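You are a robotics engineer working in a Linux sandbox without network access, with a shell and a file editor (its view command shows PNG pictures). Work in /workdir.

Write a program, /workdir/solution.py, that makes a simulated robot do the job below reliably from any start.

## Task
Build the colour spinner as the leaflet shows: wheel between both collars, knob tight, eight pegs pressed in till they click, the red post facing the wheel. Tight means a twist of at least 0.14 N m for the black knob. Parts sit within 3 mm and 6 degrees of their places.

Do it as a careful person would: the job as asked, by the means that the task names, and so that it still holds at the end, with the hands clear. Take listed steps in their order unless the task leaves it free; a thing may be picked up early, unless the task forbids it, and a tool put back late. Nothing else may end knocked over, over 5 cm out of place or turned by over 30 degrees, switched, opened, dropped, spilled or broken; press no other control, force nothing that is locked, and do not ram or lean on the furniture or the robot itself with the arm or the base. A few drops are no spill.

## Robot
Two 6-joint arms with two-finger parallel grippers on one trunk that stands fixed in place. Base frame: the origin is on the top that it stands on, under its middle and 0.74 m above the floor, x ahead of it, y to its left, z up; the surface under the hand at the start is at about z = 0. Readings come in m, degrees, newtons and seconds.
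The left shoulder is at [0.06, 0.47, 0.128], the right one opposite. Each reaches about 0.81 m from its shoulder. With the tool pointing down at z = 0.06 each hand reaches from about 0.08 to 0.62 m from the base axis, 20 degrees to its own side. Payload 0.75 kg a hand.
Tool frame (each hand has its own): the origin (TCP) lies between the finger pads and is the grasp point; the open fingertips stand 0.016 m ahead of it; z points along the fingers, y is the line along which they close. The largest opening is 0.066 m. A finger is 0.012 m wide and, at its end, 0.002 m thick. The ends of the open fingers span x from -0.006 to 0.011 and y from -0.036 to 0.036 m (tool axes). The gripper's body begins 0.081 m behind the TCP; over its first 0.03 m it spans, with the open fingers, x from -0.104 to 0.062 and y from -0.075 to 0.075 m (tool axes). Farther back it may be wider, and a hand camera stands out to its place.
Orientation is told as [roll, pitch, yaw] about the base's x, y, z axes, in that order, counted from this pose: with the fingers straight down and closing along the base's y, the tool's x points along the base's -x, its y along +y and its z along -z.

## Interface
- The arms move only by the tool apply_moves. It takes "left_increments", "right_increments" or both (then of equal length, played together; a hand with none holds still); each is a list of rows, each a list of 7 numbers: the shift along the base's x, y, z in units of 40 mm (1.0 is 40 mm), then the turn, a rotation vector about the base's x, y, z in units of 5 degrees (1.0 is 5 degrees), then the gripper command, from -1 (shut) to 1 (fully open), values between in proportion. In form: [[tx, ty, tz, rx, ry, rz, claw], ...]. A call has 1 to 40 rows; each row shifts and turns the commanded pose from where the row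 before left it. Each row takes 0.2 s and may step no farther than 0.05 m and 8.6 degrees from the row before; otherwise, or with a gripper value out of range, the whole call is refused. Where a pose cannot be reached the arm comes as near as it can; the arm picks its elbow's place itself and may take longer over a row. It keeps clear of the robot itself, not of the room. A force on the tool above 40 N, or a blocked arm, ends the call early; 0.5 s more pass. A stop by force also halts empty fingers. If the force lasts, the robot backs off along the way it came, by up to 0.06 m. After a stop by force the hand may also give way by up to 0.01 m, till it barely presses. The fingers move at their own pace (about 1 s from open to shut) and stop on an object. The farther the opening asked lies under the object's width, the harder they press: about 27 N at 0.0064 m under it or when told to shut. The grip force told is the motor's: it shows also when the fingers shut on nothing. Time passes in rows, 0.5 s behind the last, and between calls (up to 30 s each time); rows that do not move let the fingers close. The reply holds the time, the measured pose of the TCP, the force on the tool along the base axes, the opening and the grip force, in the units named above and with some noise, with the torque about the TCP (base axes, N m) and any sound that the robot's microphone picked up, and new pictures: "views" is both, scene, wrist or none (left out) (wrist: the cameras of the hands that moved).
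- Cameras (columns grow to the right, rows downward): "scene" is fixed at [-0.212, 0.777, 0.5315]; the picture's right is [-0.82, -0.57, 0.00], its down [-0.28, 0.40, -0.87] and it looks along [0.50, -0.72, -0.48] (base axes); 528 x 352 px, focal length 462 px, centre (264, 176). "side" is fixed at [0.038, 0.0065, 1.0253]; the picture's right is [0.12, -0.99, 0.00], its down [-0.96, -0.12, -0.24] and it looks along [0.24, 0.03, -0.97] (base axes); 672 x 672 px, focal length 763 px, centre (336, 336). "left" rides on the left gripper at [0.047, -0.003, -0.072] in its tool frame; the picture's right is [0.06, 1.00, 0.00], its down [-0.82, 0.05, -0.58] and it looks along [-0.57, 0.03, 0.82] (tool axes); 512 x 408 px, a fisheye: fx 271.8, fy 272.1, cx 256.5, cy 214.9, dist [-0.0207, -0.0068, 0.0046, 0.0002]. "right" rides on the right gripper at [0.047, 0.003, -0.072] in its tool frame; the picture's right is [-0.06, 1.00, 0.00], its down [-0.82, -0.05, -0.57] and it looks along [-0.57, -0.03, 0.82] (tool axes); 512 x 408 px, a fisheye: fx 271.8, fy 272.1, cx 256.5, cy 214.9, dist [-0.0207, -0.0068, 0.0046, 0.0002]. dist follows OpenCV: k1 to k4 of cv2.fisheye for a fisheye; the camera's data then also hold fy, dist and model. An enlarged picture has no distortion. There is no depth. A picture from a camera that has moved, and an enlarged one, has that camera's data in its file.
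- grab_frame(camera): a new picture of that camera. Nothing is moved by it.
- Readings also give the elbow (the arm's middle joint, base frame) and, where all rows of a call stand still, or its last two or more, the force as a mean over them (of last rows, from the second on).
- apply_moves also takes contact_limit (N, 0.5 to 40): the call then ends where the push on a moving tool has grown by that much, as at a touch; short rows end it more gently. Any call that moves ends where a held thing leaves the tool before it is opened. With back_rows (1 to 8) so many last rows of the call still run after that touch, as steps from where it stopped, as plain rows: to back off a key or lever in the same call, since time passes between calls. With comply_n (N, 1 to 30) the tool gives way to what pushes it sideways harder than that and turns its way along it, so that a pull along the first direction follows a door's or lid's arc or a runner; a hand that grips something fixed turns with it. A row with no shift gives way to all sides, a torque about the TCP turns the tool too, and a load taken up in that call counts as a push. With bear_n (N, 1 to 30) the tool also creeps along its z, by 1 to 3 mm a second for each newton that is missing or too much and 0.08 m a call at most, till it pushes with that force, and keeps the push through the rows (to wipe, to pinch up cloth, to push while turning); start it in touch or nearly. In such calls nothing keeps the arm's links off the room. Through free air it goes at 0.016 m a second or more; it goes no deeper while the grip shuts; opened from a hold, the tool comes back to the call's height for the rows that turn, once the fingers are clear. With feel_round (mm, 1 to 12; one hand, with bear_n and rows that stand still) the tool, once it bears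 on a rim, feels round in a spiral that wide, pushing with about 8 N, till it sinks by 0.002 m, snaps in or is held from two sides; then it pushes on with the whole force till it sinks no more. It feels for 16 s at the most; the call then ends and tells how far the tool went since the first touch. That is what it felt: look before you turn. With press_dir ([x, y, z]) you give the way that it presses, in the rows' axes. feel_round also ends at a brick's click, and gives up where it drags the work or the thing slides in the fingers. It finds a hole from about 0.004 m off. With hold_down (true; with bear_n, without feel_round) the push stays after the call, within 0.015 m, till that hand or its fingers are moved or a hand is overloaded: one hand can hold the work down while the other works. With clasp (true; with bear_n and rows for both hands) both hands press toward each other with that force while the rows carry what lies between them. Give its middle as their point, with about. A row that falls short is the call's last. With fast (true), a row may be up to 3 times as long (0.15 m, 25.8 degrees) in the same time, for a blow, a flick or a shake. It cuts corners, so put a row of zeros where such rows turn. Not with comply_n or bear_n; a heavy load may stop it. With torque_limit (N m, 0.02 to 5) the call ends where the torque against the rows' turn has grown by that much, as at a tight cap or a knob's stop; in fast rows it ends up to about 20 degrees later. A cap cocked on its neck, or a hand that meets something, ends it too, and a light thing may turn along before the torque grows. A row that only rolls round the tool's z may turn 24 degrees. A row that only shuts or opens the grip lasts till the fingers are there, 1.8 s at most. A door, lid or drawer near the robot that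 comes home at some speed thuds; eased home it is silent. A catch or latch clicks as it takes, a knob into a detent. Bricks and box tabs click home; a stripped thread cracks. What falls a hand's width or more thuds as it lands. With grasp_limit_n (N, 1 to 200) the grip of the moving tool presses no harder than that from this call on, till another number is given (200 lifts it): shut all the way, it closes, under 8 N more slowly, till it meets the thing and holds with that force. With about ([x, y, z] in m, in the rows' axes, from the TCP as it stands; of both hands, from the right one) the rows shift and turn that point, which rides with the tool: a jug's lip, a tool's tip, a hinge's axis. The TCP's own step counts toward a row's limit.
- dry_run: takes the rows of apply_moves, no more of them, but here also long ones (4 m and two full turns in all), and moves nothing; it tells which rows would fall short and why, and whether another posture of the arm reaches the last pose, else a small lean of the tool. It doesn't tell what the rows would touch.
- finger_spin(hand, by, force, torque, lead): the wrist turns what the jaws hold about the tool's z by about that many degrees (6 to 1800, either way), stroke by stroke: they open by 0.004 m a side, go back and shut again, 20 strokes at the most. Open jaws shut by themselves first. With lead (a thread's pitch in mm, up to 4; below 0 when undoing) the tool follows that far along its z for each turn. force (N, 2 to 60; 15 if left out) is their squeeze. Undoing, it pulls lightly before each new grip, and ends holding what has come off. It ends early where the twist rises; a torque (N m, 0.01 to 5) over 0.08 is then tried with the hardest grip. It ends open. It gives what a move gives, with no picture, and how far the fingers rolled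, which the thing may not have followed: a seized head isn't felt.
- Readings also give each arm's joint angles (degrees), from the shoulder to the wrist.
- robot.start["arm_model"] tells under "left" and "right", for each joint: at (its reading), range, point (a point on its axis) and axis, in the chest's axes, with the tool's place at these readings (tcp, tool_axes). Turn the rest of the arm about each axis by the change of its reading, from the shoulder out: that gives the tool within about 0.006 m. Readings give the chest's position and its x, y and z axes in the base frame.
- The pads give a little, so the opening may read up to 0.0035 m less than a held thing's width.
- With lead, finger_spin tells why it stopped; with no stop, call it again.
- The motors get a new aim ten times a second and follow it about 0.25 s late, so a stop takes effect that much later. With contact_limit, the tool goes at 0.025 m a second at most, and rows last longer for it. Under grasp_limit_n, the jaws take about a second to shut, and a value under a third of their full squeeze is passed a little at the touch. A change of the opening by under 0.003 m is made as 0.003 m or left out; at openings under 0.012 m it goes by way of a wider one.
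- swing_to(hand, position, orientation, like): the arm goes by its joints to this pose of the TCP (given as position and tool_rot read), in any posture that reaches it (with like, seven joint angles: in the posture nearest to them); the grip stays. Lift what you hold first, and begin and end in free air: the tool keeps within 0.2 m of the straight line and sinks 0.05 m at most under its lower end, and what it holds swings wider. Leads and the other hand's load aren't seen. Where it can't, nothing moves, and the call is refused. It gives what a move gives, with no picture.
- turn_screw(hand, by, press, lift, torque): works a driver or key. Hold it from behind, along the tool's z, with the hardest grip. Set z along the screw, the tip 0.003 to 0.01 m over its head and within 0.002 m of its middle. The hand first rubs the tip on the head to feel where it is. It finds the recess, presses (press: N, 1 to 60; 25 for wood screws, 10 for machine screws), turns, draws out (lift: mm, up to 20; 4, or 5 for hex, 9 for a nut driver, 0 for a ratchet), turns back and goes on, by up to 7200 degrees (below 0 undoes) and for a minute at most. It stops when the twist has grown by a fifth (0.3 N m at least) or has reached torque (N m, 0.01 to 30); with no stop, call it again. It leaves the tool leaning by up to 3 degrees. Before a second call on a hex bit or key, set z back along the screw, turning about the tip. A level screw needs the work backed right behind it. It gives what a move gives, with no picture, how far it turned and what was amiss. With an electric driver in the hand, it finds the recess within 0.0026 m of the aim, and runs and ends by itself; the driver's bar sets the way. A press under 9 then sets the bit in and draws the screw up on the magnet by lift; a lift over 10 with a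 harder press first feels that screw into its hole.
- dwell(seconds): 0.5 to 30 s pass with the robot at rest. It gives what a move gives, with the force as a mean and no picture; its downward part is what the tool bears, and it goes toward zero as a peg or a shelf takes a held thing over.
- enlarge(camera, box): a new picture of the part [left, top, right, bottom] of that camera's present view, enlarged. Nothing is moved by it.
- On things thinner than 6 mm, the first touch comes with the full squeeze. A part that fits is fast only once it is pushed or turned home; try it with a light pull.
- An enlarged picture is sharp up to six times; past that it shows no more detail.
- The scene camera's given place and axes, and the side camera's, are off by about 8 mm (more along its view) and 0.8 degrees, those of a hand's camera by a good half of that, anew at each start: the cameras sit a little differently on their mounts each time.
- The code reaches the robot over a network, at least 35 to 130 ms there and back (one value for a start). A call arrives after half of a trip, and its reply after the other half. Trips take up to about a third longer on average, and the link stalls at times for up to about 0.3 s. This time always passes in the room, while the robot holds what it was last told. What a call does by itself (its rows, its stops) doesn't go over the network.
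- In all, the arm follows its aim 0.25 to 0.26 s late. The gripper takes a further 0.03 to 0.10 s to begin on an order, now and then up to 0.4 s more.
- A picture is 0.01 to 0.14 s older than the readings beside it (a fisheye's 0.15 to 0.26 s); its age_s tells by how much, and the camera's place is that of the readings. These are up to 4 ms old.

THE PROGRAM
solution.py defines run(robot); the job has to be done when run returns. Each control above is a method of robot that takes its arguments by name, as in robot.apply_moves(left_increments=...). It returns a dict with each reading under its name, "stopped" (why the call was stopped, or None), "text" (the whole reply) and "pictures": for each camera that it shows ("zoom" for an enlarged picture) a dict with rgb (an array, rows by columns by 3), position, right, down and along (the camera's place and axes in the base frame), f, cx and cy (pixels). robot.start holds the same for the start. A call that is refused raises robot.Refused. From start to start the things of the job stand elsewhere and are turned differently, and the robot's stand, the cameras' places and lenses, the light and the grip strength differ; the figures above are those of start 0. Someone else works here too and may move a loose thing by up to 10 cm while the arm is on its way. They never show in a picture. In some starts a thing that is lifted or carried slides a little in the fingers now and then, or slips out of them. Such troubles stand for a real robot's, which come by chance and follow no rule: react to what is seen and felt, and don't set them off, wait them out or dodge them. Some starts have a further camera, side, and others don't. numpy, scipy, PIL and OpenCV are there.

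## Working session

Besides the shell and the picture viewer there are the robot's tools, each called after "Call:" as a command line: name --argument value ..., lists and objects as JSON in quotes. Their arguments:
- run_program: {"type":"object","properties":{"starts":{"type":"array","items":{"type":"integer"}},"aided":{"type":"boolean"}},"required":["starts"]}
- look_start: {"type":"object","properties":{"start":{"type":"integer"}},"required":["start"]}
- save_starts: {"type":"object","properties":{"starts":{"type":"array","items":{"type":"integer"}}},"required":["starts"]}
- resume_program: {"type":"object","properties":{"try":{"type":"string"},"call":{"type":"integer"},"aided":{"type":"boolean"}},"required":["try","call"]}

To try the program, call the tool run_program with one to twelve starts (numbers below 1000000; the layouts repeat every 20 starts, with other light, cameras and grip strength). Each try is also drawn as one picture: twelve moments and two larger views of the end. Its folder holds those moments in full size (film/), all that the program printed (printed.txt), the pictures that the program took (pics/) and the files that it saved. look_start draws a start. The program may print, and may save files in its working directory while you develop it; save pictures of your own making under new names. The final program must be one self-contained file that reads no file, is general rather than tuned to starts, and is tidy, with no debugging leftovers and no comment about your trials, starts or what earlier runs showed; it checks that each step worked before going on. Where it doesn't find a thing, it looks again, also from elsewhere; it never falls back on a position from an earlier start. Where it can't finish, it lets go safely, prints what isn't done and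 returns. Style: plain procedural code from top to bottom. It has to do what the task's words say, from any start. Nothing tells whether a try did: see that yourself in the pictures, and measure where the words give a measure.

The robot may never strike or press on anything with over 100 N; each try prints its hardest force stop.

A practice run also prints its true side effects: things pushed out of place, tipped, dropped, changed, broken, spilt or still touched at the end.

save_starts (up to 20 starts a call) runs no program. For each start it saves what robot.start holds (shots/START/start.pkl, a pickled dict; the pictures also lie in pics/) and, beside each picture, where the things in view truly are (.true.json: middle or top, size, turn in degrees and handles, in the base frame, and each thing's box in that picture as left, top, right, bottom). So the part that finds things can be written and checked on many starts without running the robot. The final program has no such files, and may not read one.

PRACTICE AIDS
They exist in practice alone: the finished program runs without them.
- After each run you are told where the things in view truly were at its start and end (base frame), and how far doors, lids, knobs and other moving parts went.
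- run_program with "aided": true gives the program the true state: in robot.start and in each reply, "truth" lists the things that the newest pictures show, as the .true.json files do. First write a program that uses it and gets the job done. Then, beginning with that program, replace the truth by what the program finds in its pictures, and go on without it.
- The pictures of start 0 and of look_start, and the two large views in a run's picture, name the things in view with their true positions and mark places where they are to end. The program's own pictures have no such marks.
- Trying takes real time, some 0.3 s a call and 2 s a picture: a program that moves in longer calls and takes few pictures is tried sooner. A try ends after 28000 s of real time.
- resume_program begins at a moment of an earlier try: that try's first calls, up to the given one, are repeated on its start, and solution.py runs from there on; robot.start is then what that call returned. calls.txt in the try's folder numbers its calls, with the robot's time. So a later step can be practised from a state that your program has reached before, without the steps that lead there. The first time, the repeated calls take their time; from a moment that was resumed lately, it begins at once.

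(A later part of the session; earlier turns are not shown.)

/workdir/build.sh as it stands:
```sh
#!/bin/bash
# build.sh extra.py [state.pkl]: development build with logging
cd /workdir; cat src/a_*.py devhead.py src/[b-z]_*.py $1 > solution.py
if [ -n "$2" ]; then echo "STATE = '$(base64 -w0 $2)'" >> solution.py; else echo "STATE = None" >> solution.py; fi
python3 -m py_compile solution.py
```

Call:
run_program --starts '[212,213,214,215,216,217,218,219,220,221,222,223]'

```text
start 212: the program ran to its end; ended at 972 s after 356 calls; force stops 0; side effects: none; picture: runs/032_start212/film.png
truly, at the start (base frame, m): spindle base middle [0.302, 0.142, 0.046], turned -88.0 degrees; brass collar middle [0.336, -0.109, 0.02], turned -92.0 degrees; colour wheel middle [0.331, 0.412, 0.022], turned -69.0 degrees; brass collar middle [0.333, -0.162, 0.02], turned -92.0 degrees; red marker post middle [0.355, -0.052, 0.045], turned 178.0 degrees; black knob middle [0.335, -0.239, 0.028], turned 105.0 degrees; white peg middle [0.277, -0.069, 0.02], turned -92.0 degrees; white peg middle [0.275, -0.114, 0.02], turned -92.0 degrees; white peg middle [0.273, -0.159, 0.02], turned -92.0 degrees; white peg middle [0.272, -0.204, 0.02], turned -92.0 degrees; white peg middle [0.229, -0.067, 0.02], turned -92.0 degrees; white peg middle [0.227, -0.112, 0.02], turned -92.0 degrees; white peg middle [0.226, -0.157, 0.02], turned -92.0 degrees; white peg middle [0.224, -0.202, 0.02], turned -92.0 degrees; peg board middle [0.284, -0.136, 0.007], turned -92.0 degrees; colour spinner leaflet middle [0.594, 0.166, 0.133], turned -88.0 degrees
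truly, at the end (base frame, m): spindle base middle [0.301, 0.142, 0.046], turned -88.0 degrees; brass collar middle [0.301, 0.157, 0.074], turned 133.0 degrees; colour wheel middle [0.301, 0.158, 0.052], turned -157.0 degrees; brass collar middle [0.301, 0.158, 0.03], turned -113.0 degrees; red marker post middle [0.304, 0.067, 0.049], turned -88.0 degrees; black knob middle [0.301, 0.157, 0.095], turned 117.0 degrees; white peg middle [0.275, 0.094, 0.052], turned -116.0 degrees; white peg middle [0.365, 0.132, 0.052], turned -10.0 degrees; white peg middle [0.327, 0.222, 0.052], turned 50.0 degrees; white peg middle [0.237, 0.184, 0.052], turned 139.0 degrees; white peg middle [0.328, 0.094, 0.052], turned -86.0 degrees; white peg middle [0.365, 0.184, 0.052], turned 4.0 degrees; white peg middle [0.274, 0.221, 0.052], turned 94.0 degrees; white peg middle [0.237, 0.131, 0.052], turned -161.0 degrees; wheel tray middle [0.331, 0.412, 0.007], turned -69.0 degrees; peg board middle [0.284, -0.137, 0.007], turned -92.0 degrees
The colour spinner is built.

start 213: the program ran to its end; ended at 966 s after 365 calls; force stops 0; side effects: none; picture: runs/032_start213/film.png
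truly, at the start (base frame, m): spindle base middle [0.287, 0.117, 0.046], turned -92.0 degrees; brass collar middle [0.345, -0.112, 0.02], turned 44.0 degrees; colour wheel middle [0.316, 0.397, 0.022], turned -95.0 degrees; brass collar middle [0.34, -0.157, 0.02], turned -90.0 degrees; red marker post middle [0.358, -0.046, 0.045], turned -180.0 degrees; black knob middle [0.345, -0.2, 0.028], turned 7.0 degrees; white peg middle [0.28, -0.065, 0.02], turned -90.0 degrees; white peg middle [0.28, -0.11, 0.02], turned -90.0 degrees; white peg middle [0.28, -0.155, 0.02], turned -90.0 degrees; white peg middle [0.28, -0.2, 0.02], turned -90.0 degrees; white peg middle [0.232, -0.065, 0.02], turned -90.0 degrees; white peg middle [0.232, -0.11, 0.02], turned -90.0 degrees; white peg middle [0.232, -0.155, 0.02], turned -90.0 degrees; white peg middle [0.232, -0.2, 0.02], turned -90.0 degrees; colour spinner leaflet middle [0.569, 0.056, 0.133], turned -93.0 degrees; peg board middle [0.29, -0.133, 0.007], turned -90.0 degrees
truly, at the end (base frame, m): spindle base middle [0.287, 0.117, 0.046], turned -92.0 degrees; brass collar middle [0.287, 0.132, 0.074], turned 57.0 degrees; colour wheel middle [0.288, 0.132, 0.052], turned -159.0 degrees; brass collar middle [0.288, 0.132, 0.03], turned -29.0 degrees; red marker post middle [0.284, 0.041, 0.049], turned -91.0 degrees; black knob middle [0.287, 0.132, 0.095], turned 49.0 degrees; white peg middle [0.259, 0.069, 0.052], turned -85.0 degrees; white peg middle [0.351, 0.104, 0.052], turned 6.0 degrees; white peg middle [0.316, 0.195, 0.052], turned 96.0 degrees; white peg middle [0.224, 0.16, 0.052], turned -144.0 degrees; white peg middle [0.312, 0.067, 0.052], turned -41.0 degrees; white peg middle [0.352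, 0.157, 0.052], turned 48.0 degrees; white peg middle [0.263, 0.196, 0.052], turned 155.0 degrees; white peg middle [0.223, 0.107, 0.052], turned -84.0 degrees; wheel tray middle [0.316, 0.397, 0.007], turned -95.0 degrees; peg board middle [0.289, -0.135, 0.007], turned -90.0 degrees
The colour spinner is built.

start 214: the program ran to its end; ended at 888 s after 355 calls; force stops 0; side effects: none; picture: runs/032_start214/film.png
truly, at the start (base frame, m): spindle base middle [0.26, 0.029, 0.046], turned -166.0 degrees; brass collar middle [0.346, -0.19, 0.02], turned -123.0 degrees; colour wheel middle [0.286, 0.311, 0.022], turned -75.0 degrees; brass collar middle [0.34, -0.257, 0.02], turned -90.0 degrees; red marker post middle [0.358, -0.146, 0.045], turned 180.0 degrees; black knob middle [0.34, -0.315, 0.028], turned -90.0 degrees; white peg middle [0.28, -0.165, 0.02], turned -90.0 degrees; white peg middle [0.28, -0.21, 0.02], turned -90.0 degrees; white peg middle [0.28, -0.255, 0.02], turned -90.0 degrees; white peg middle [0.28, -0.301, 0.02], turned -90.0 degrees; white peg middle [0.232, -0.166, 0.02], turned -90.0 degrees; white peg middle [0.232, -0.211, 0.02], turned -90.0 degrees; white peg middle [0.232, -0.256, 0.02], turned -90.0 degrees; white peg middle [0.232, -0.301, 0.02], turned -90.0 degrees; colour spinner leaflet middle [0.553, -0.056, 0.133], turned -93.0 degrees; peg board middle [0.29, -0.233, 0.007], turned -90.0 degrees
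truly, at the end (base frame, m): spindle base middle [0.261, 0.029, 0.046], turned -166.0 degrees; brass collar middle [0.275, 0.034, 0.074], turned -147.0 degrees; colour wheel middle [0.275, 0.033, 0.052], turned -156.0 degrees; brass collar middle [0.276, 0.033, 0.03], turned -22.0 degrees; red marker post middle [0.188, 0.011, 0.049], turned -166.0 degrees; black knob middle [0.275, 0.033, 0.095], turned -63.0 degrees; white peg middle [0.251, -0.031, 0.052], turned -81.0 degrees; white peg middle [0.34, 0.009, 0.052], turned 23.0 degrees; white peg middle [0.3, 0.098, 0.052], turned 113.0 degrees; white peg middle [0.247, 0.096, 0.052], turned 174.0 degrees; white peg middle [0.304, -0.03, 0.052], turned -36.0 degrees; white peg middle [0.338, 0.062, 0.052], turned 54.0 degrees; white peg middle [0.211, 0.058, 0.052], turned -157.0 degrees; white peg middle [0.212, 0.005, 0.052], turned -4.0 degrees; peg board middle [0.29, -0.233, 0.007], turned -90.0 degrees; wheel tray middle [0.286, 0.311, 0.007], turned -75.0 degrees
The colour spinner is built.

start 215: the program ran to its end; ended at 967 s after 364 calls; force stops 0; side effects: none; picture: runs/032_start215/film.png
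truly, at the start (base frame, m): spindle base middle [0.294, 0.128, 0.046], turned -96.0 degrees; brass collar middle [0.324, -0.101, 0.02], turned 137.0 degrees; colour wheel middle [0.309, 0.418, 0.022], turned -104.0 degrees; brass collar middle [0.342, -0.156, 0.02], turned -87.0 degrees; red marker post middle [0.354, -0.044, 0.045], turned -177.0 degrees; black knob middle [0.344, -0.214, 0.028], turned -87.0 degrees; white peg middle [0.277, -0.067, 0.02], turned -87.0 degrees; white peg middle [0.28, -0.112, 0.02], turned -87.0 degrees; white peg middle [0.282, -0.157, 0.02], turned -87.0 degrees; white peg middle [0.284, -0.202, 0.02], turned -87.0 degrees; white peg middle [0.23, -0.069, 0.02], turned -87.0 degrees; white peg middle [0.232, -0.114, 0.02], turned -87.0 degrees; white peg middle [0.234, -0.159, 0.02], turned -87.0 degrees; white peg middle [0.236, -0.204, 0.02], turned -87.0 degrees; peg board middle [0.291, -0.134, 0.007], turned -87.0 degrees; colour spinner leaflet middle [0.585, 0.173, 0.133], turned -96.0 degrees
truly, at the end (base frame, m): spindle base middle [0.294, 0.129, 0.046], turned -96.0 degrees; brass collar middle [0.296, 0.144, 0.074], turned -18.0 degrees; colour wheel middle [0.296, 0.144, 0.052], turned 156.0 degrees; brass collar middle [0.296, 0.144, 0.03], turned -153.0 degrees; red marker post middle [0.285, 0.054, 0.049], turned -96.0 degrees; black knob middle [0.296, 0.144, 0.095], turned -39.0 degrees; white peg middle [0.267, 0.081, 0.052], turned -83.0 degrees; white peg middle [0.359, 0.116, 0.052], turned 8.0 degrees; white peg middle [0.324, 0.207, 0.052], turned 98.0 degrees; white peg middle [0.233, 0.173, 0.052], turned -173.0 degrees; white peg middle [0.32, 0.08, 0.052], turned -46.0 degrees; white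 peg middle [0.36, 0.169, 0.052], turned 66.0 degrees; white peg middle [0.271, 0.209, 0.052], turned 155.0 degrees; white peg middle [0.231, 0.12, 0.052], turned -111.0 degrees; wheel tray middle [0.309, 0.418, 0.007], turned -104.0 degrees; peg board middle [0.291, -0.134, 0.007], turned -87.0 degrees
The colour spinner is built.

start 216: the program ran to its end; ended at 1008 s after 377 calls; force stops 0; side effects: none; picture: runs/032_start216/film.png
truly, at the start (base frame, m): spindle base middle [0.252, 0.114, 0.046], turned -86.0 degrees; brass collar middle [0.321, -0.092, 0.02], turned 58.0 degrees; colour wheel middle [0.307, 0.386, 0.022], turned -70.0 degrees; brass collar middle [0.34, -0.157, 0.02], turned -90.0 degrees; red marker post middle [0.358, -0.046, 0.045], turned -180.0 degrees; black knob middle [0.325, -0.213, 0.028], turned -53.0 degrees; white peg middle [0.28, -0.065, 0.02], turned -90.0 degrees; white peg middle [0.28, -0.11, 0.02], turned -90.0 degrees; white peg middle [0.28, -0.155, 0.02], turned -90.0 degrees; white peg middle [0.28, -0.2, 0.02], turned -90.0 degrees; white peg middle [0.232, -0.065, 0.02], turned -90.0 degrees; white peg middle [0.232, -0.11, 0.02], turned -90.0 degrees; white peg middle [0.232, -0.155, 0.02], turned -90.0 degrees; white peg middle [0.232, -0.2, 0.02], turned -90.0 degrees; peg board middle [0.29, -0.133, 0.007], turned -90.0 degrees; colour spinner leaflet middle [0.59, 0.227, 0.133], turned -88.0 degrees
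truly, at the end (base frame, m): spindle base middle [0.25, 0.117, 0.046], turned -86.0 degrees; brass collar middle [0.249, 0.132, 0.074], turned 55.0 degrees; colour wheel middle [0.249, 0.132, 0.052], turned -156.0 degrees; brass collar middle [0.249, 0.132, 0.03], turned -37.0 degrees; red marker post middle [0.256, 0.041, 0.049], turned -86.0 degrees; black knob middle [0.249, 0.132, 0.095], turned 20.0 degrees; white peg middle [0.225, 0.067, 0.052], turned -67.0 degrees; white peg middle [0.314, 0.107, 0.052], turned 24.0 degrees; white peg middle [0.274, 0.196, 0.052], turned 113.0 degrees; white peg middle [0.185, 0.156, 0.052], turned -157.0 degrees; white peg middle [0.277, 0.069, 0.052], turned -52.0 degrees; white peg middle [0.312, 0.16, 0.052], turned 67.0 degrees; white peg middle [0.221, 0.195, 0.052], turned 158.0 degrees; white peg middle [0.186, 0.104, 0.052], turned -95.0 degrees; wheel tray middle [0.307, 0.386, 0.007], turned -70.0 degrees; peg board middle [0.288, -0.136, 0.007], turned -90.0 degrees
Trouble: the left arm was stopped.
The colour spinner is built.

start 217: the program ran to its end; ended at 986 s after 377 calls; force stops 0; side effects: none; picture: runs/032_start217/film.png
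truly, at the start (base frame, m): spindle base middle [0.289, 0.134, 0.046], turned 72.0 degrees; brass collar middle [0.328, -0.103, 0.02], turned -89.0 degrees; colour wheel middle [0.319, 0.412, 0.022], turned -102.0 degrees; brass collar middle [0.329, -0.157, 0.02], turned -89.0 degrees; red marker post middle [0.345, -0.046, 0.045], turned -179.0 degrees; black knob middle [0.33, -0.215, 0.028], turned -89.0 degrees; white peg middle [0.268, -0.066, 0.02], turned -89.0 degrees; white peg middle [0.268, -0.111, 0.02], turned -89.0 degrees; white peg middle [0.269, -0.156, 0.02], turned -89.0 degrees; white peg middle [0.269, -0.201, 0.02], turned -89.0 degrees; white peg middle [0.22, -0.067, 0.02], turned -89.0 degrees; white peg middle [0.22, -0.112, 0.02], turned -89.0 degrees; white peg middle [0.221, -0.157, 0.02], turned -89.0 degrees; white peg middle [0.221, -0.202, 0.02], turned -89.0 degrees; peg board middle [0.279, -0.134, 0.007], turned -89.0 degrees; colour spinner leaflet middle [0.583, 0.11, 0.133], turned -88.0 degrees
truly, at the end (base frame, m): spindle base middle [0.288, 0.134, 0.046], turned 72.0 degrees; brass collar middle [0.283, 0.12, 0.074], turned -161.0 degrees; colour wheel middle [0.283, 0.12, 0.052], turned 154.0 degrees; brass collar middle [0.284, 0.12, 0.03], turned -40.0 degrees; red marker post middle [0.31, 0.207, 0.049], turned 72.0 degrees; black knob middle [0.283, 0.12, 0.095], turned -15.0 degrees; white peg middle [0.253, 0.058, 0.052], turned -86.0 degrees; white peg middle [0.345, 0.09, 0.052], turned 6.0 degrees; white peg middle [0.314, 0.182, 0.052], turned 94.0 degrees; white peg middle [0.222, 0.151, 0.052], turned -161.0 degrees; white peg middle [0.306, 0.055, 0.052], turned -57.0 degrees; white peg middle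 [0.349, 0.142, 0.052], turned 49.0 degrees; white peg middle [0.261, 0.186, 0.052], turned 140.0 degrees; white peg middle [0.218, 0.098, 0.052], turned -131.0 degrees; wheel tray middle [0.319, 0.412, 0.007], turned -102.0 degrees; peg board middle [0.279, -0.135, 0.007], turned -89.0 degrees
Trouble: the peg is not seen in the fingers.
The colour spinner is built.

start 218: the program ran to its end; ended at 1071 s after 399 calls; force stops 1, the hardest at 47 N; side effects: none; picture: runs/032_start218/film.png
truly, at the start (base frame, m): spindle base middle [0.326, 0.15, 0.046], turned -92.0 degrees; brass collar middle [0.34, -0.103, 0.02], turned -90.0 degrees; colour wheel middle [0.334, 0.41, 0.022], turned -76.0 degrees; brass collar middle [0.322, -0.154, 0.02], turned -93.0 degrees; red marker post middle [0.358, -0.046, 0.045], turned -180.0 degrees; black knob middle [0.324, -0.233, 0.028], turned -33.0 degrees; white peg middle [0.28, -0.065, 0.02], turned -90.0 degrees; white peg middle [0.28, -0.11, 0.02], turned -90.0 degrees; white peg middle [0.28, -0.155, 0.02], turned -90.0 degrees; white peg middle [0.28, -0.2, 0.02], turned -90.0 degrees; white peg middle [0.232, -0.065, 0.02], turned -90.0 degrees; white peg middle [0.232, -0.11, 0.02], turned -90.0 degrees; white peg middle [0.232, -0.155, 0.02], turned -90.0 degrees; white peg middle [0.232, -0.2, 0.02], turned -90.0 degrees; colour spinner leaflet middle [0.598, 0.006, 0.133], turned -90.0 degrees; peg board middle [0.29, -0.133, 0.007], turned -90.0 degrees
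truly, at the end (base frame, m): spindle base middle [0.325, 0.151, 0.046], turned -91.0 degrees; brass collar middle [0.325, 0.166, 0.074], turned 129.0 degrees; colour wheel middle [0.325, 0.166, 0.052], turned -159.0 degrees; brass collar middle [0.326, 0.166, 0.03], turned -126.0 degrees; red marker post middle [0.323, 0.075, 0.049], turned -91.0 degrees; black knob middle [0.325, 0.166, 0.095], turned 72.0 degrees; white peg middle [0.298, 0.103, 0.052], turned -39.0 degrees; white peg middle [0.389, 0.139, 0.052], turned 49.0 degrees; white peg middle [0.353, 0.229, 0.052], turned 49.0 degrees; white peg middle [0.262, 0.194, 0.052], turned -116.0 degrees; white peg middle [0.351, 0.102, 0.053], turned -84.0 degrees; white peg middle [0.39, 0.191, 0.052], turned 4.0 degrees; white peg middle [0.3, 0.231, 0.052], turned 97.0 degrees; white peg middle [0.261, 0.141, 0.052], turned -173.0 degrees; wheel tray middle [0.334, 0.41, 0.007], turned -76.0 degrees; peg board middle [0.289, -0.133, 0.007], turned -90.0 degrees
The colour spinner is built.

start 219: the program ran to its end; ended at 982 s after 362 calls; force stops 0; side effects: none; picture: runs/032_start219/film.png
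truly, at the start (base frame, m): spindle base middle [0.311, 0.131, 0.046], turned 8.0 degrees; brass collar middle [0.34, -0.103, 0.02], turned -90.0 degrees; colour wheel middle [0.289, 0.399, 0.022], turned -86.0 degrees; brass collar middle [0.34, -0.157, 0.02], turned -90.0 degrees; red marker post middle [0.358, -0.046, 0.045], turned 180.0 degrees; black knob middle [0.34, -0.215, 0.028], turned -90.0 degrees; white peg middle [0.28, -0.065, 0.02], turned -90.0 degrees; white peg middle [0.28, -0.11, 0.02], turned -90.0 degrees; white peg middle [0.28, -0.155, 0.02], turned -90.0 degrees; white peg middle [0.28, -0.201, 0.02], turned -90.0 degrees; white peg middle [0.232, -0.066, 0.02], turned -90.0 degrees; white peg middle [0.232, -0.111, 0.02], turned -90.0 degrees; white peg middle [0.232, -0.156, 0.02], turned -90.0 degrees; white peg middle [0.232, -0.201, 0.02], turned -90.0 degrees; peg board middle [0.29, -0.133, 0.007], turned -90.0 degrees; colour spinner leaflet middle [0.592, 0.167, 0.133], turned -87.0 degrees
truly, at the end (base frame, m): spindle base middle [0.31, 0.131, 0.046], turned 8.0 degrees; brass collar middle [0.296, 0.129, 0.074], turned -152.0 degrees; colour wheel middle [0.296, 0.129, 0.052], turned -164.0 degrees; brass collar middle [0.296, 0.129, 0.03], turned -63.0 degrees; red marker post middle [0.385, 0.142, 0.049], turned 8.0 degrees; black knob middle [0.295, 0.129, 0.095], turned -39.0 degrees; white peg middle [0.262, 0.069, 0.052], turned -91.0 degrees; white peg middle [0.356, 0.096, 0.052], turned 2.0 degrees; white peg middle [0.329, 0.19, 0.052], turned 91.0 degrees; white peg middle [0.235, 0.162, 0.052], turned -150.0 degrees; white peg middle [0.315, 0.063, 0.052], turned -46.0 degrees; white peg middle [0.362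, 0.148, 0.052], turned 44.0 degrees; white peg middle [0.276, 0.195, 0.052], turned 134.0 degrees; white peg middle [0.229, 0.11, 0.052], turned -88.0 degrees; wheel tray middle [0.289, 0.399, 0.007], turned -85.0 degrees; peg board middle [0.289, -0.135, 0.007], turned -89.0 degrees
The colour spinner is built.

start 220: the program ran to its end; ended at 1055 s after 405 calls; force stops 1, the hardest at 48 N; side effects: none; picture: runs/032_start220/film.png
truly, at the start (base frame, m): spindle base middle [0.295, 0.139, 0.046], turned -93.0 degrees; brass collar middle [0.34, -0.103, 0.02], turned -90.0 degrees; colour wheel middle [0.321, 0.407, 0.022], turned -99.0 degrees; brass collar middle [0.34, -0.157, 0.02], turned -90.0 degrees; red marker post middle [0.358, -0.046, 0.045], turned 180.0 degrees; black knob middle [0.352, -0.219, 0.028], turned -45.0 degrees; white peg middle [0.28, -0.065, 0.02], turned -90.0 degrees; white peg middle [0.28, -0.11, 0.02], turned -90.0 degrees; white peg middle [0.28, -0.156, 0.02], turned -90.0 degrees; white peg middle [0.28, -0.2, 0.02], turned -90.0 degrees; white peg middle [0.232, -0.066, 0.02], turned -90.0 degrees; white peg middle [0.232, -0.111, 0.02], turned -90.0 degrees; white peg middle [0.232, -0.156, 0.02], turned -90.0 degrees; white peg middle [0.232, -0.201, 0.02], turned -90.0 degrees; peg board middle [0.29, -0.133, 0.007], turned -90.0 degrees; colour spinner leaflet middle [0.586, 0.203, 0.133], turned -84.0 degrees
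truly, at the end (base frame, m): spindle base middle [0.298, 0.137, 0.046], turned -92.0 degrees; brass collar middle [0.299, 0.153, 0.074], turned -105.0 degrees; colour wheel middle [0.299, 0.153, 0.052], turned 165.0 degrees; brass collar middle [0.299, 0.153, 0.03], turned 58.0 degrees; red marker post middle [0.296, 0.062, 0.049], turned -92.0 degrees; black knob middle [0.299, 0.152, 0.095], turned 45.0 degrees; white peg middle [0.281, 0.086, 0.052], turned -77.0 degrees; white peg middle [0.366, 0.135, 0.052], turned 13.0 degrees; white peg middle [0.317, 0.219, 0.052], turned 132.0 degrees; white peg middle [0.232, 0.171, 0.052], turned -105.0 degrees; white peg middle [0.333, 0.093, 0.052], turned -34.0 degrees; white peg middle [0.359, 0.187, 0.052], turned 75.0 degrees; white peg middle [0.265, 0.213, 0.052], turned 179.0 degrees; white peg middle [0.239, 0.118, 0.052], turned -119.0 degrees; wheel tray middle [0.321, 0.407, 0.007], turned -99.0 degrees; peg board middle [0.291, -0.134, 0.007], turned -90.0 degrees
The colour spinner is built.

start 221: the program ran to its end; ended at 1025 s after 379 calls; force stops 0; side effects: none; picture: runs/032_start221/film.png
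truly, at the start (base frame, m): spindle base middle [0.249, 0.131, 0.046], turned 11.0 degrees; brass collar middle [0.334, -0.102, 0.02], turned -89.0 degrees; colour wheel middle [0.322, 0.41, 0.022], turned 125.0 degrees; brass collar middle [0.335, -0.156, 0.02], turned -89.0 degrees; red marker post middle [0.351, -0.045, 0.045], turned -179.0 degrees; black knob middle [0.336, -0.214, 0.028], turned -89.0 degrees; white peg middle [0.274, -0.065, 0.02], turned -89.0 degrees; white peg middle [0.274, -0.11, 0.02], turned -89.0 degrees; white peg middle [0.275, -0.155, 0.02], turned -89.0 degrees; white peg middle [0.275, -0.2, 0.02], turned -89.0 degrees; white peg middle [0.226, -0.066, 0.02], turned -89.0 degrees; white peg middle [0.226, -0.111, 0.02], turned -89.0 degrees; white peg middle [0.227, -0.156, 0.02], turned -89.0 degrees; white peg middle [0.227, -0.201, 0.02], turned -89.0 degrees; peg board middle [0.285, -0.133, 0.007], turned -89.0 degrees; colour spinner leaflet middle [0.589, 0.078, 0.133], turned -86.0 degrees
truly, at the end (base frame, m): spindle base middle [0.248, 0.132, 0.046], turned 11.0 degrees; brass collar middle [0.234, 0.13, 0.074], turned -139.0 degrees; colour wheel middle [0.234, 0.13, 0.052], turned 26.0 degrees; brass collar middle [0.234, 0.129, 0.03], turned -26.0 degrees; red marker post middle [0.323, 0.147, 0.049], turned 11.0 degrees; black knob middle [0.234, 0.129, 0.095], turned 61.0 degrees; white peg middle [0.211, 0.064, 0.052], turned -65.0 degrees; white peg middle [0.299, 0.107, 0.052], turned 41.0 degrees; white peg middle [0.256, 0.195, 0.052], turned 130.0 degrees; white peg middle [0.168, 0.152, 0.053], turned -139.0 degrees; white peg middle [0.264, 0.067, 0.052], turned -34.0 degrees; white peg middle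 [0.296, 0.16, 0.052], turned 101.0 degrees; white peg middle [0.203, 0.192, 0.052], turned 176.0 degrees; white peg middle [0.172, 0.099, 0.052], turned -108.0 degrees; wheel tray middle [0.315, 0.405, 0.007], turned -90.0 degrees; peg board middle [0.285, -0.135, 0.007], turned -89.0 degrees
Trouble: the left arm was stopped.
The colour spinner is built.

start 222: the program ran to its end; ended at 1092 s after 410 calls; force stops 0; side effects: none; picture: runs/032_start222/film.png
truly, at the start (base frame, m): spindle base middle [0.321, 0.132, 0.046], turned -157.0 degrees; brass collar middle [0.34, -0.103, 0.02], turned -90.0 degrees; colour wheel middle [0.29, 0.415, 0.022], turned -91.0 degrees; brass collar middle [0.352, -0.144, 0.02], turned 34.0 degrees; red marker post middle [0.358, -0.046, 0.045], turned -180.0 degrees; black knob middle [0.34, -0.215, 0.028], turned -90.0 degrees; white peg middle [0.28, -0.065, 0.02], turned -90.0 degrees; white peg middle [0.28, -0.11, 0.02], turned -90.0 degrees; white peg middle [0.28, -0.155, 0.02], turned -90.0 degrees; white peg middle [0.28, -0.2, 0.02], turned -90.0 degrees; white peg middle [0.232, -0.065, 0.02], turned -90.0 degrees; white peg middle [0.232, -0.11, 0.02], turned -90.0 degrees; white peg middle [0.232, -0.155, 0.02], turned -90.0 degrees; white peg middle [0.232, -0.2, 0.02], turned -90.0 degrees; colour spinner leaflet middle [0.595, 0.092, 0.133], turned -93.0 degrees; peg board middle [0.29, -0.133, 0.007], turned -90.0 degrees
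truly, at the end (base frame, m): spindle base middle [0.32, 0.133, 0.046], turned -157.0 degrees; brass collar middle [0.333, 0.139, 0.074], turned 142.0 degrees; colour wheel middle [0.333, 0.139, 0.052], turned -160.0 degrees; brass collar middle [0.334, 0.139, 0.03], turned 16.0 degrees; red marker post middle [0.25, 0.103, 0.049], turned -156.0 degrees; black knob middle [0.333, 0.139, 0.095], turned -34.0 degrees; white peg middle [0.304, 0.077, 0.052], turned -71.0 degrees; white peg middle [0.396, 0.11, 0.052], turned 34.0 degrees; white peg middle [0.363, 0.202, 0.052], turned 139.0 degrees; white peg middle [0.271, 0.169, 0.052], turned -115.0 degrees; white peg middle [0.357, 0.074, 0.052], turned -26.0 degrees; white peg middle [0.398, 0.162, 0.052], turned 79.0 degrees; white peg middle [0.31, 0.204, 0.052], turned -176.0 degrees; white peg middle [0.268, 0.116, 0.052], turned -71.0 degrees; wheel tray middle [0.29, 0.415, 0.007], turned -91.0 degrees; peg board middle [0.289, -0.133, 0.007], turned -90.0 degrees
Trouble: the knob is not where it was.
The colour spinner is built.

start 223: the program ran to its end; ended at 1012 s after 392 calls; force stops 0; side effects: none; picture: runs/032_start223/film.png
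truly, at the start (base frame, m): spindle base middle [0.29, 0.133, 0.046], turned -104.0 degrees; brass collar middle [0.34, -0.091, 0.02], turned -38.0 degrees; colour wheel middle [0.303, 0.407, 0.022], turned -96.0 degrees; brass collar middle [0.344, -0.164, 0.02], turned 118.0 degrees; red marker post middle [0.345, -0.044, 0.045], turned -177.0 degrees; black knob middle [0.336, -0.214, 0.028], turned -87.0 degrees; white peg middle [0.269, -0.067, 0.02], turned -87.0 degrees; white peg middle [0.271, -0.112, 0.02], turned -87.0 degrees; white peg middle [0.273, -0.157, 0.02], turned -87.0 degrees; white peg middle [0.275, -0.202, 0.02], turned -87.0 degrees; white peg middle [0.221, -0.069, 0.02], turned -87.0 degrees; white peg middle [0.223, -0.114, 0.02], turned -87.0 degrees; white peg middle [0.225, -0.159, 0.02], turned -87.0 degrees; white peg middle [0.227, -0.204, 0.02], turned -87.0 degrees; colour spinner leaflet middle [0.573, 0.089, 0.133], turned -91.0 degrees; peg board middle [0.282, -0.134, 0.007], turned -87.0 degrees
truly, at the end (base frame, m): spindle base middle [0.291, 0.136, 0.046], turned -104.0 degrees; brass collar middle [0.294, 0.15, 0.074], turned -113.0 degrees; colour wheel middle [0.294, 0.15, 0.052], turned 157.0 degrees; brass collar middle [0.295, 0.15, 0.03], turned -34.0 degrees; red marker post middle [0.273, 0.062, 0.049], turned -104.0 degrees; black knob middle [0.294, 0.15, 0.095], turned 4.0 degrees; white peg middle [0.267, 0.086, 0.052], turned -83.0 degrees; white peg middle [0.358, 0.123, 0.052], turned -5.0 degrees; white peg middle [0.321, 0.214, 0.052], turned 69.0 degrees; white peg middle [0.231, 0.177, 0.052], turned -172.0 degrees; white peg middle [0.32, 0.086, 0.052], turned -67.0 degrees; white peg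 middle [0.358, 0.176, 0.052], turned 53.0 degrees; white peg middle [0.269, 0.214, 0.052], turned 143.0 degrees; white peg middle [0.23, 0.124, 0.052], turned -78.0 degrees; wheel tray middle [0.303, 0.407, 0.007], turned -96.0 degrees; peg board middle [0.279, -0.134, 0.007], turned -87.0 degrees
The colour spinner is built.
```

```bash
cd /workdir && cp solution.py good_v032.py && cp -r src src_v032 && ls runs/032_start218 | head; head -5 runs/032_start218/calls.txt | cut -c1-250; for s in 212 213 214 215 216 217 218 219 220 221 222 223; do grep -ai "stop" runs/032_start$s/calls.txt | cut -c1-200 | sed "s/^/$s /"; done | head -40
```

```text
calls.txt
film
film.png
pics
printed.txt
solution.py
1 0.8 s swing_to
2 1.7 s swing_to
3 3.3 s apply_moves
4 5.8 s apply_moves
5 9.7 s apply_moves
```

View /workdir/runs/032_start218/film.png

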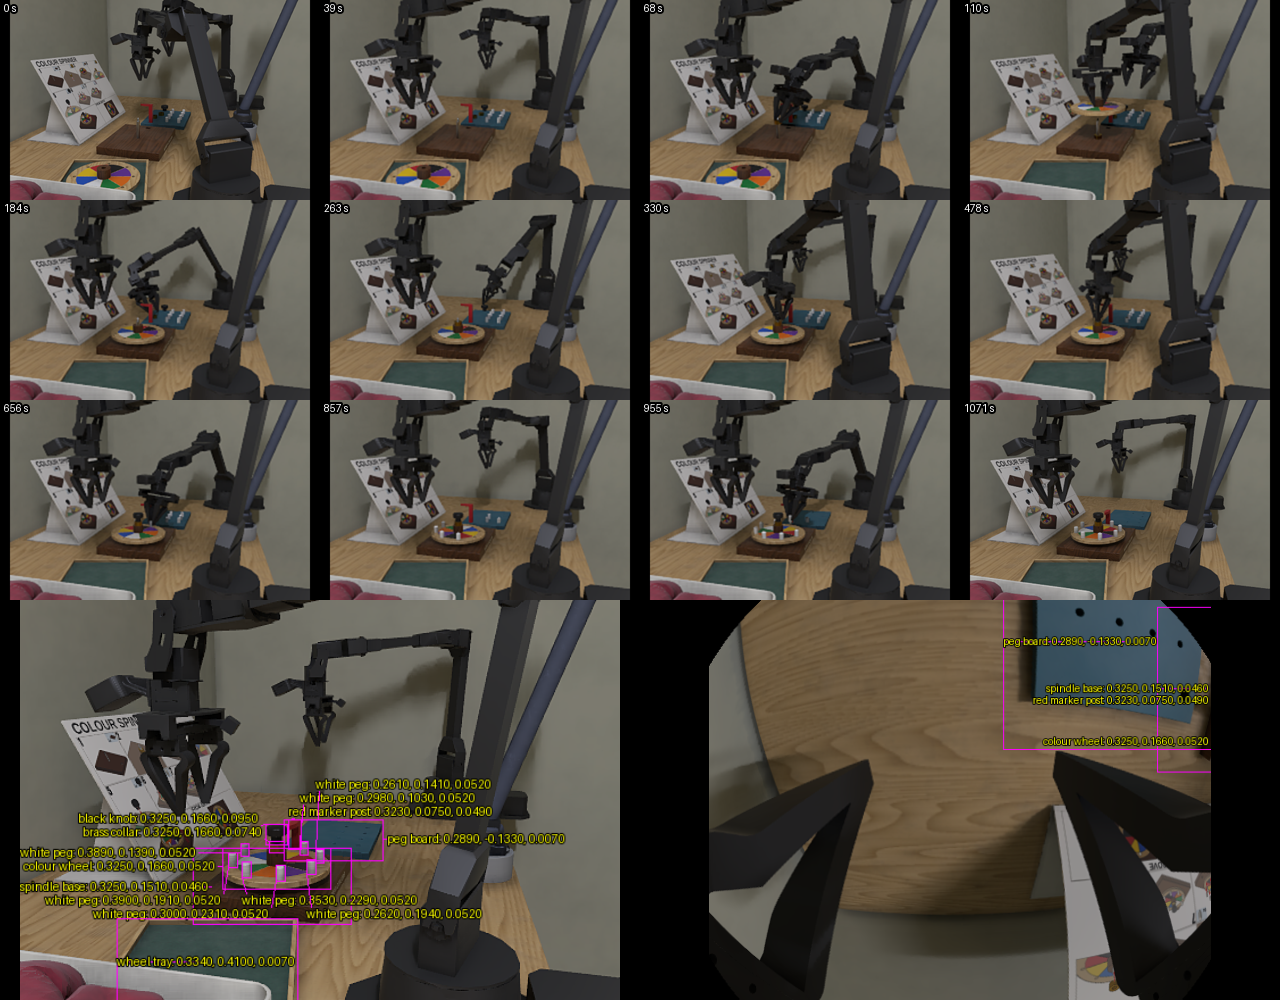

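```bash
cd /workdir && echo "def TRUTH(side, name): pass" > xq.py && ./build.sh xq.py
```

```text
(no output)
```

Call:
run_program --starts '[218,220,216,221]' --aided true

```text
start 218: the program ran to its end; ended at 361 s after 137 calls; force stops 0; side effects: none; picture: runs/033_start218/film.png
truly, at the start (base frame, m): spindle base middle [0.326, 0.15, 0.046], turned -92.0 degrees; brass collar middle [0.34, -0.103, 0.02], turned -90.0 degrees; colour wheel middle [0.334, 0.41, 0.022], turned -76.0 degrees; brass collar middle [0.322, -0.154, 0.02], turned -93.0 degrees; red marker post middle [0.358, -0.046, 0.045], turned -180.0 degrees; black knob middle [0.324, -0.233, 0.028], turned -33.0 degrees; white peg middle [0.28, -0.065, 0.02], turned -90.0 degrees; white peg middle [0.28, -0.11, 0.02], turned -90.0 degrees; white peg middle [0.28, -0.155, 0.02], turned -90.0 degrees; white peg middle [0.28, -0.2, 0.02], turned -90.0 degrees; white peg middle [0.232, -0.065, 0.02], turned -90.0 degrees; white peg middle [0.232, -0.11, 0.02], turned -90.0 degrees; white peg middle [0.232, -0.155, 0.02], turned -90.0 degrees; white peg middle [0.232, -0.2, 0.02], turned -90.0 degrees; colour spinner leaflet middle [0.598, 0.006, 0.133], turned -90.0 degrees; peg board middle [0.29, -0.133, 0.007], turned -90.0 degrees
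truly, at the end (base frame, m): spindle base middle [0.328, 0.156, 0.046], turned -92.0 degrees; brass collar middle [0.34, -0.103, 0.02], turned -90.0 degrees; colour wheel middle [0.336, 0.406, 0.022], turned -76.0 degrees; brass collar middle [0.328, 0.171, 0.03], turned 170.0 degrees; red marker post middle [0.358, -0.046, 0.045], turned -180.0 degrees; black knob middle [0.324, -0.233, 0.028], turned -33.0 degrees; white peg middle [0.28, -0.065, 0.02], turned -90.0 degrees; white peg middle [0.28, -0.11, 0.02], turned -90.0 degrees; white peg middle [0.28, -0.155, 0.02], turned -90.0 degrees; white peg middle [0.28, -0.2, 0.02], turned -90.0 degrees; white peg middle [0.232, -0.065, 0.02], turned -90.0 degrees; white peg middle [0.232, -0.11, 0.02], turned -90.0 degrees; white peg middle [0.232, -0.155, 0.02], turned -90.0 degrees; white peg middle [0.232, -0.2, 0.02], turned -90.0 degrees; wheel tray middle [0.334, 0.41, 0.007], turned -76.0 degrees; peg board middle [0.29, -0.133, 0.007], turned -90.0 degrees
Trouble: the wheel is not seen in the fingers.
Trouble: the wheel is not seen in the fingers.
Trouble: the wheel is not seen in the fingers.
Trouble: the wheel is not seen in the fingers.
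Trouble: the wheel is not seen in the fingers.
Trouble: the wheel is not seen in the fingers.
Not done: the wheel, the upper collar, the knob, peg 1, peg 2, peg 3, peg 4, peg 5, peg 6, peg 7, peg 8, the red post.

start 220: the program ran to its end; ended at 1068 s after 426 calls; force stops 0; side effects: none; picture: runs/033_start220/film.png
truly, at the start (base frame, m): spindle base middle [0.295, 0.139, 0.046], turned -93.0 degrees; brass collar middle [0.34, -0.103, 0.02], turned -90.0 degrees; colour wheel middle [0.321, 0.407, 0.022], turned -99.0 degrees; brass collar middle [0.34, -0.157, 0.02], turned -90.0 degrees; red marker post middle [0.358, -0.046, 0.045], turned 180.0 degrees; black knob middle [0.352, -0.219, 0.028], turned -45.0 degrees; white peg middle [0.28, -0.065, 0.02], turned -90.0 degrees; white peg middle [0.28, -0.11, 0.02], turned -90.0 degrees; white peg middle [0.28, -0.156, 0.02], turned -90.0 degrees; white peg middle [0.28, -0.2, 0.02], turned -90.0 degrees; white peg middle [0.232, -0.066, 0.02], turned -90.0 degrees; white peg middle [0.232, -0.111, 0.02], turned -90.0 degrees; white peg middle [0.232, -0.156, 0.02], turned -90.0 degrees; white peg middle [0.232, -0.201, 0.02], turned -90.0 degrees; peg board middle [0.29, -0.133, 0.007], turned -90.0 degrees; colour spinner leaflet middle [0.586, 0.203, 0.133], turned -84.0 degrees
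truly, at the end (base frame, m): spindle base middle [0.302, 0.142, 0.046], turned -91.0 degrees; brass collar middle [0.303, 0.157, 0.074], turned -101.0 degrees; colour wheel middle [0.303, 0.157, 0.052], turned 157.0 degrees; brass collar middle [0.303, 0.157, 0.03], turned 60.0 degrees; red marker post middle [0.301, 0.066, 0.049], turned -91.0 degrees; black knob middle [0.303, 0.157, 0.095], turned 44.0 degrees; white peg middle [0.275, 0.093, 0.052], turned -83.0 degrees; white peg middle [0.366, 0.129, 0.052], turned 4.0 degrees; white peg middle [0.33, 0.22, 0.052], turned 126.0 degrees; white peg middle [0.239, 0.184, 0.052], turned -113.0 degrees; white peg middle [0.328, 0.092, 0.052], turned -40.0 degrees; white peg middle [0.367, 0.182, 0.052], turned 66.0 degrees; white peg middle [0.277, 0.221, 0.052], turned 171.0 degrees; white peg middle [0.239, 0.131, 0.052], turned -125.0 degrees; wheel tray middle [0.321, 0.407, 0.007], turned -99.0 degrees; peg board middle [0.292, -0.135, 0.007], turned -90.0 degrees
The colour spinner is built.

start 216: the program ran to its end; ended at 936 s after 344 calls; force stops 0; side effects: none; picture: runs/033_start216/film.png
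truly, at the start (base frame, m): spindle base middle [0.252, 0.114, 0.046], turned -86.0 degrees; brass collar middle [0.321, -0.092, 0.02], turned 58.0 degrees; colour wheel middle [0.307, 0.386, 0.022], turned -70.0 degrees; brass collar middle [0.34, -0.157, 0.02], turned -90.0 degrees; red marker post middle [0.358, -0.046, 0.045], turned -180.0 degrees; black knob middle [0.325, -0.213, 0.028], turned -53.0 degrees; white peg middle [0.28, -0.065, 0.02], turned -90.0 degrees; white peg middle [0.28, -0.11, 0.02], turned -90.0 degrees; white peg middle [0.28, -0.155, 0.02], turned -90.0 degrees; white peg middle [0.28, -0.2, 0.02], turned -90.0 degrees; white peg middle [0.232, -0.065, 0.02], turned -90.0 degrees; white peg middle [0.232, -0.11, 0.02], turned -90.0 degrees; white peg middle [0.232, -0.155, 0.02], turned -90.0 degrees; white peg middle [0.232, -0.2, 0.02], turned -90.0 degrees; peg board middle [0.29, -0.133, 0.007], turned -90.0 degrees; colour spinner leaflet middle [0.59, 0.227, 0.133], turned -88.0 degrees
truly, at the end (base frame, m): spindle base middle [0.252, 0.115, 0.046], turned -86.0 degrees; brass collar middle [0.251, 0.131, 0.074], turned 39.0 degrees; colour wheel middle [0.251, 0.13, 0.052], turned -152.0 degrees; brass collar middle [0.251, 0.13, 0.03], turned -51.0 degrees; red marker post middle [0.257, 0.04, 0.049], turned -86.0 degrees; black knob middle [0.251, 0.13, 0.095], turned -33.0 degrees; white peg middle [0.23, 0.064, 0.052], turned -78.0 degrees; white peg middle [0.317, 0.11, 0.052], turned 12.0 degrees; white peg middle [0.271, 0.196, 0.052], turned 116.0 degrees; white peg middle [0.185, 0.151, 0.052], turned -139.0 degrees; white peg middle [0.283, 0.069, 0.052], turned -35.0 degrees; white peg middle [0.312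, 0.162, 0.052], turned 59.0 degrees; white peg middle [0.219, 0.191, 0.052], turned 146.0 degrees; white peg middle [0.19, 0.098, 0.052], turned -123.0 degrees; wheel tray middle [0.307, 0.386, 0.007], turned -70.0 degrees; peg board middle [0.289, -0.134, 0.007], turned -89.0 degrees
The colour spinner is built.

start 221: the program ran to its end; ended at 1015 s after 370 calls; force stops 0; side effects: none; picture: runs/033_start221/film.png
truly, at the start (base frame, m): spindle base middle [0.249, 0.131, 0.046], turned 11.0 degrees; brass collar middle [0.334, -0.102, 0.02], turned -89.0 degrees; colour wheel middle [0.322, 0.41, 0.022], turned 125.0 degrees; brass collar middle [0.335, -0.156, 0.02], turned -89.0 degrees; red marker post middle [0.351, -0.045, 0.045], turned -179.0 degrees; black knob middle [0.336, -0.214, 0.028], turned -89.0 degrees; white peg middle [0.274, -0.065, 0.02], turned -89.0 degrees; white peg middle [0.274, -0.11, 0.02], turned -89.0 degrees; white peg middle [0.275, -0.155, 0.02], turned -89.0 degrees; white peg middle [0.275, -0.2, 0.02], turned -89.0 degrees; white peg middle [0.226, -0.066, 0.02], turned -89.0 degrees; white peg middle [0.226, -0.111, 0.02], turned -89.0 degrees; white peg middle [0.227, -0.156, 0.02], turned -89.0 degrees; white peg middle [0.227, -0.201, 0.02], turned -89.0 degrees; peg board middle [0.285, -0.133, 0.007], turned -89.0 degrees; colour spinner leaflet middle [0.589, 0.078, 0.133], turned -86.0 degrees
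truly, at the end (base frame, m): spindle base middle [0.248, 0.132, 0.046], turned 12.0 degrees; brass collar middle [0.233, 0.13, 0.074], turned -134.0 degrees; colour wheel middle [0.233, 0.13, 0.052], turned 28.0 degrees; brass collar middle [0.233, 0.13, 0.03], turned -21.0 degrees; red marker post middle [0.322, 0.148, 0.049], turned 12.0 degrees; black knob middle [0.233, 0.129, 0.095], turned 58.0 degrees; white peg middle [0.213, 0.064, 0.052], turned -62.0 degrees; white peg middle [0.299, 0.11, 0.052], turned 43.0 degrees; white peg middle [0.253, 0.196, 0.052], turned 131.0 degrees; white peg middle [0.167, 0.15, 0.052], turned -137.0 degrees; white peg middle [0.266, 0.069, 0.052], turned -16.0 degrees; white peg middle [0.294, 0.163, 0.052], turned 88.0 degrees; white peg middle [0.2, 0.191, 0.052], turned 179.0 degrees; white peg middle [0.172, 0.097, 0.052], turned -92.0 degrees; wheel tray middle [0.315, 0.405, 0.007], turned -90.0 degrees; peg board middle [0.284, -0.135, 0.007], turned -89.0 degrees
Trouble: the post does not enter its socket.
The colour spinner is built.
```

```bash
cd /workdir; awk '/^CHECK 2 /{p=1} p' runs/033_start218/log.txt | sed 's/miss \[.*F \[/F [/; s/ M \[.* w / w /' | cut -c1-200 | head -75
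```

```text
CHECK 2 call 31
  move l 96.6 [347.8 139.3 184.4] F [-0.3  0.1  1.3] w 0.0659 0.0 
SHOT 20 left
see base 0.91 141 [-0.3  0.1  0. ] [-0.1 -0.   0. ] at [331.2 157.3   0.7] -93.3 err [-1.2 -0.2  0.3  2.7 -2.1  0.3] [ 1.5  0.2 -0.2 -2.9  2.  -4.8]
  move l 99.7 [332.3 411.1 186.7] F [ 3.5 -0.8  0.8] w 0.0659 0.1 
SHOT 21 left
see wheel 1.00 288 [-0.  -1.   0.3] [-0.   0.   0.1] at [338.4 410.5   5.2] 12.4 err [-1.2 -0.2  0.3  2.7 -2.1  0.3] [ 1.5  0.2 -0.2 -2.9  2.  -4.8]
sectors [ 1.  -0.2 -0.1 -0.2  0.1 -0.1 -0.1 -0.2]
PICK wheel left lean 0.0 spin 330 yaw -18 merit 0.99  [ 0. -0.  1.]
  move l 103.3 [341.1 410.   61.9] F [0.2 0.  0.9] w 0.05 0.1 
SHOT 22 left
see wheel 1.00 166 [-0.  -0.1  0.4] [ 0.1 -0.1 -0.2] at [339.  410.3   5.5] 12.2 err [-1.3 -0.1  0.2  2.7 -2.1  0.3] [ 1.5  0.2 -0.2 -2.9  2.  -4.8]
  move l 106.1 [339.8 409.1  35.8] F [-0.5  0.   1.6] w 0.05 0.1 
SHOT 23 left
see wheel 0.97 140 [ 0.2 -0.3  0.3] [ 0.  -0.1  0. ] at [339.5 410.    5.7] 12.1 err [-1.3 -0.1  0.1  2.7 -2.   0.4] [ 1.5  0.2 -0.2 -2.9  2.  -4.8]
   pick miss [ 1.2 -0.7  1.4]
  move l 108.1 [340.1 409.5  35.5] F [-0.3  0.4  4.1] w 0.0297 22.5 
  move l 111.0 [340.5 408.8  64.5] F [-0.1  0.3 -3.8] w 0.0293 23.1 
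SHOT 24 left
   held wheel 0.48 [ 1.2 -0.5 -0. ] [-0.4 -0.7  0.8] in tool [-0.8  0.2 29.8] world [340.8 408.7  34.6] [-0.3  0.2]
   putting 0.99
  move r 114.3 [244.3  22.5 184.9] F [-1.1 -3.5 -1.2] w 0.0659 0.1 
  move l 117.1 [331.7 171.2 150.6] F [-1.4  2.5 -2.5] w 0.0293 23.0 
  move r 118.3 [244.8  24.7 186.5] F [-0.6 -1.8 -0.2] w 0.0659 0.0 
SHOT 25 right
   held wheel 0.24 [-0.6 -0.8 -2.8] [-3.9  1.8  0.5] in tool [-0.8  0.2 29.8] world [332.7 170.7 120.5] [-0.2 -0.1]
TROUBLE the wheel is not seen in the fingers
  move r 119.5 [244.8  24.8 186.5] F [-0.1 -1.2 -0.5] w 0.0659 0.1 
  move l 121.8 [363.  381.2 192.4] F [ 1.5 -0.9 -0.8] w 0.0293 23.2 
  move r 124.0 [306.1  57.  185.9] F [-2.9 -5.3 -2. ] w 0.0659 0.0 
SHOT 26 right
lost base 0.2631578947368421 50
see base 0.83 155 [ 2.9 -0.2  0.2] [-0.   0.1 -0.9] at [315.3 157.8   0.6] -90.9 err [-1.3 -0.1  0.1  2.7 -2.   0.4] [ 1.5  0.2 -0.2 -3.   2.  -4.8]
   putting 0.98
  move r 127.4 [ 364.4 -321.1  196.3] F [3.1 1.2 0.4] w 0.0659 0.1 
  move l 130.6 [340.9 409.5  49.9] F [ 0.6 -0.6 -0.5] w 0.0293 23.1 
  move l 131.8 [339.4 408.1  37.6] F [ 0.8  0.3 -0.6] w 0.0293 22.9 
  move l 132.7 [339.5 408.5  35.4] F [-0.6 -1.6  5.1] w 0.0293 23.1 
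  move l 134.4 [340.5 409.   34.6] F [ 1.7 -0.5  0.9] w 0.0503 0.1 
  move l 136.4 [340.8 409.9  84.6] F [-0.1 -0.3 -1.8] w 0.0503 0.0 
PICK wheel left lean 0.0 spin 330 yaw -17 merit 0.99  [0. 0. 1.]
  move l 139.2 [342.4 407.   63.2] F [ 0.9 -0.7  2. ] w 0.0503 0.1 
SHOT 27 left
see wheel 1.00 164 [ 0.5  0.1 -0.2] [ 0.1  0.  -5.7] at [340.3 408.8   5.8] 7.5 err [-1.2 -0.1  0.1  2.7 -2.1  0.3] [ 1.5  0.2 -0.2 -3.   2.  -4.8]
  move l 142.7 [342.4 407.5  37. ] F [ 0.8 -0.9  1.6] w 0.0503 0.1 
SHOT 28 left
see wheel 0.96 139 [-0.  -0.1 -0. ] [-0.   0.  -0.1] at [340.3 408.7   5.7] 7.5 err [-1.2 -0.1  0.1  2.7 -2.1  0.3] [ 1.5  0.2 -0.2 -3.   2.  -4.8]
   pick miss [-0.4 -0.3  0.3]
  move l 144.7 [341.3 408.   36.4] F [ 1.1 -0.1  3. ] w 0.0298 23.1 
  move l 147.5 [339.8 408.5  65.6] F [ 0.1  1.1 -3.6] w 0.0293 22.5 
SHOT 29 left
   held wheel 0.52 [ 0.7 -0.3  0.2] [-0.5 -0.7 -1.1] in tool [ 0.4  0.1 30.4] world [339.2 409.   35.2] [-0.1 -0.1]
   putting 0.98
  move r 150.8 [227.3  22.2 185. ] F [-1.  -3.6 -1.6] w 0.0659 0.0 
  move l 153.6 [316.3 173.  151.3] F [-2.3  2.3 -2. ] w 0.0293 23.1 
  move r 154.8 [227.6  23.8 185.9] F [-0.7 -3.8 -0.9] w 0.0659 0.0 
SHOT 30 right
   held wheel 0.22 [-0.1 -0.7 -2.8] [-3.4  1.3 -0.3] in tool [ 0.4  0.1 30.4] world [316.4 173.2 121.2] [-0.1  0.1]
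TROUBLE the wheel is not seen in the fingers
  move r 156.1 [227.7  24.  186.1] F [-1.7 -3.1 -0.8] w 0.0659 0.0 
  move l 158.3 [365.2 380.2 194.3] F [ 1.9 -1.3 -2.7] w 0.0293 23.3 
  move r 160.3 [290.4  58.3 185.8] F [-2.1 -5.4  0. ] w 0.0659 0.0 
SHOT 31 right
see base 0.79 147 [-0.1 -0.  -0. ] [-0.   0.1 -0. ] at [315.3 157.8   0.6] -90.9 err [-1.2 -0.1  0.1  2.7 -2.1  0.3] [ 1.5  0.2 -0.2 -3.   2.  -4.8]
   putting 0.98
  move r 163.6 [ 363.7 -320.   195.7] F [ 3.1  0.8 -0.5] w 0.0659 0.0 
  move l 166.8 [341.6 408.2  50.7] F [ 0.7 -0.4  0.4] w 0.0293 23.3 
  move l 168.2 [341.5 407.   41.5] F [-1.5  2.  11.1] w 0.0293 22.9 
  move l 169.2 [341.7 406.9  41.1] F [-5.1  0.4 17.2] w 0.0293 22.7 
  BEAR 186.0 [340.4 407.9  39.5] part [340.  408.3   9.2] [ 2.7 -3.   5.8] the left tool went since the first touch: [-0.0011, 0.0005, -0.0015]
  move l 187.8 [338.5 409.1  38.9] F [ 0.4 -1.5  0.7] w 0.0503 0.0 
  move l 189.8 [338.4 410.9  91.8] F [-0.1  0.1 -2.3] w 0.0503 0.0 
PICK wheel left lean 0.0 spin 345 yaw -9 merit 0.99  [0. 0. 1.]
  move l 193.8 [341.5 407.5  64.1] F [1.7 0.6 1.9] w 0.0503 0.0 
SHOT 32 left
```

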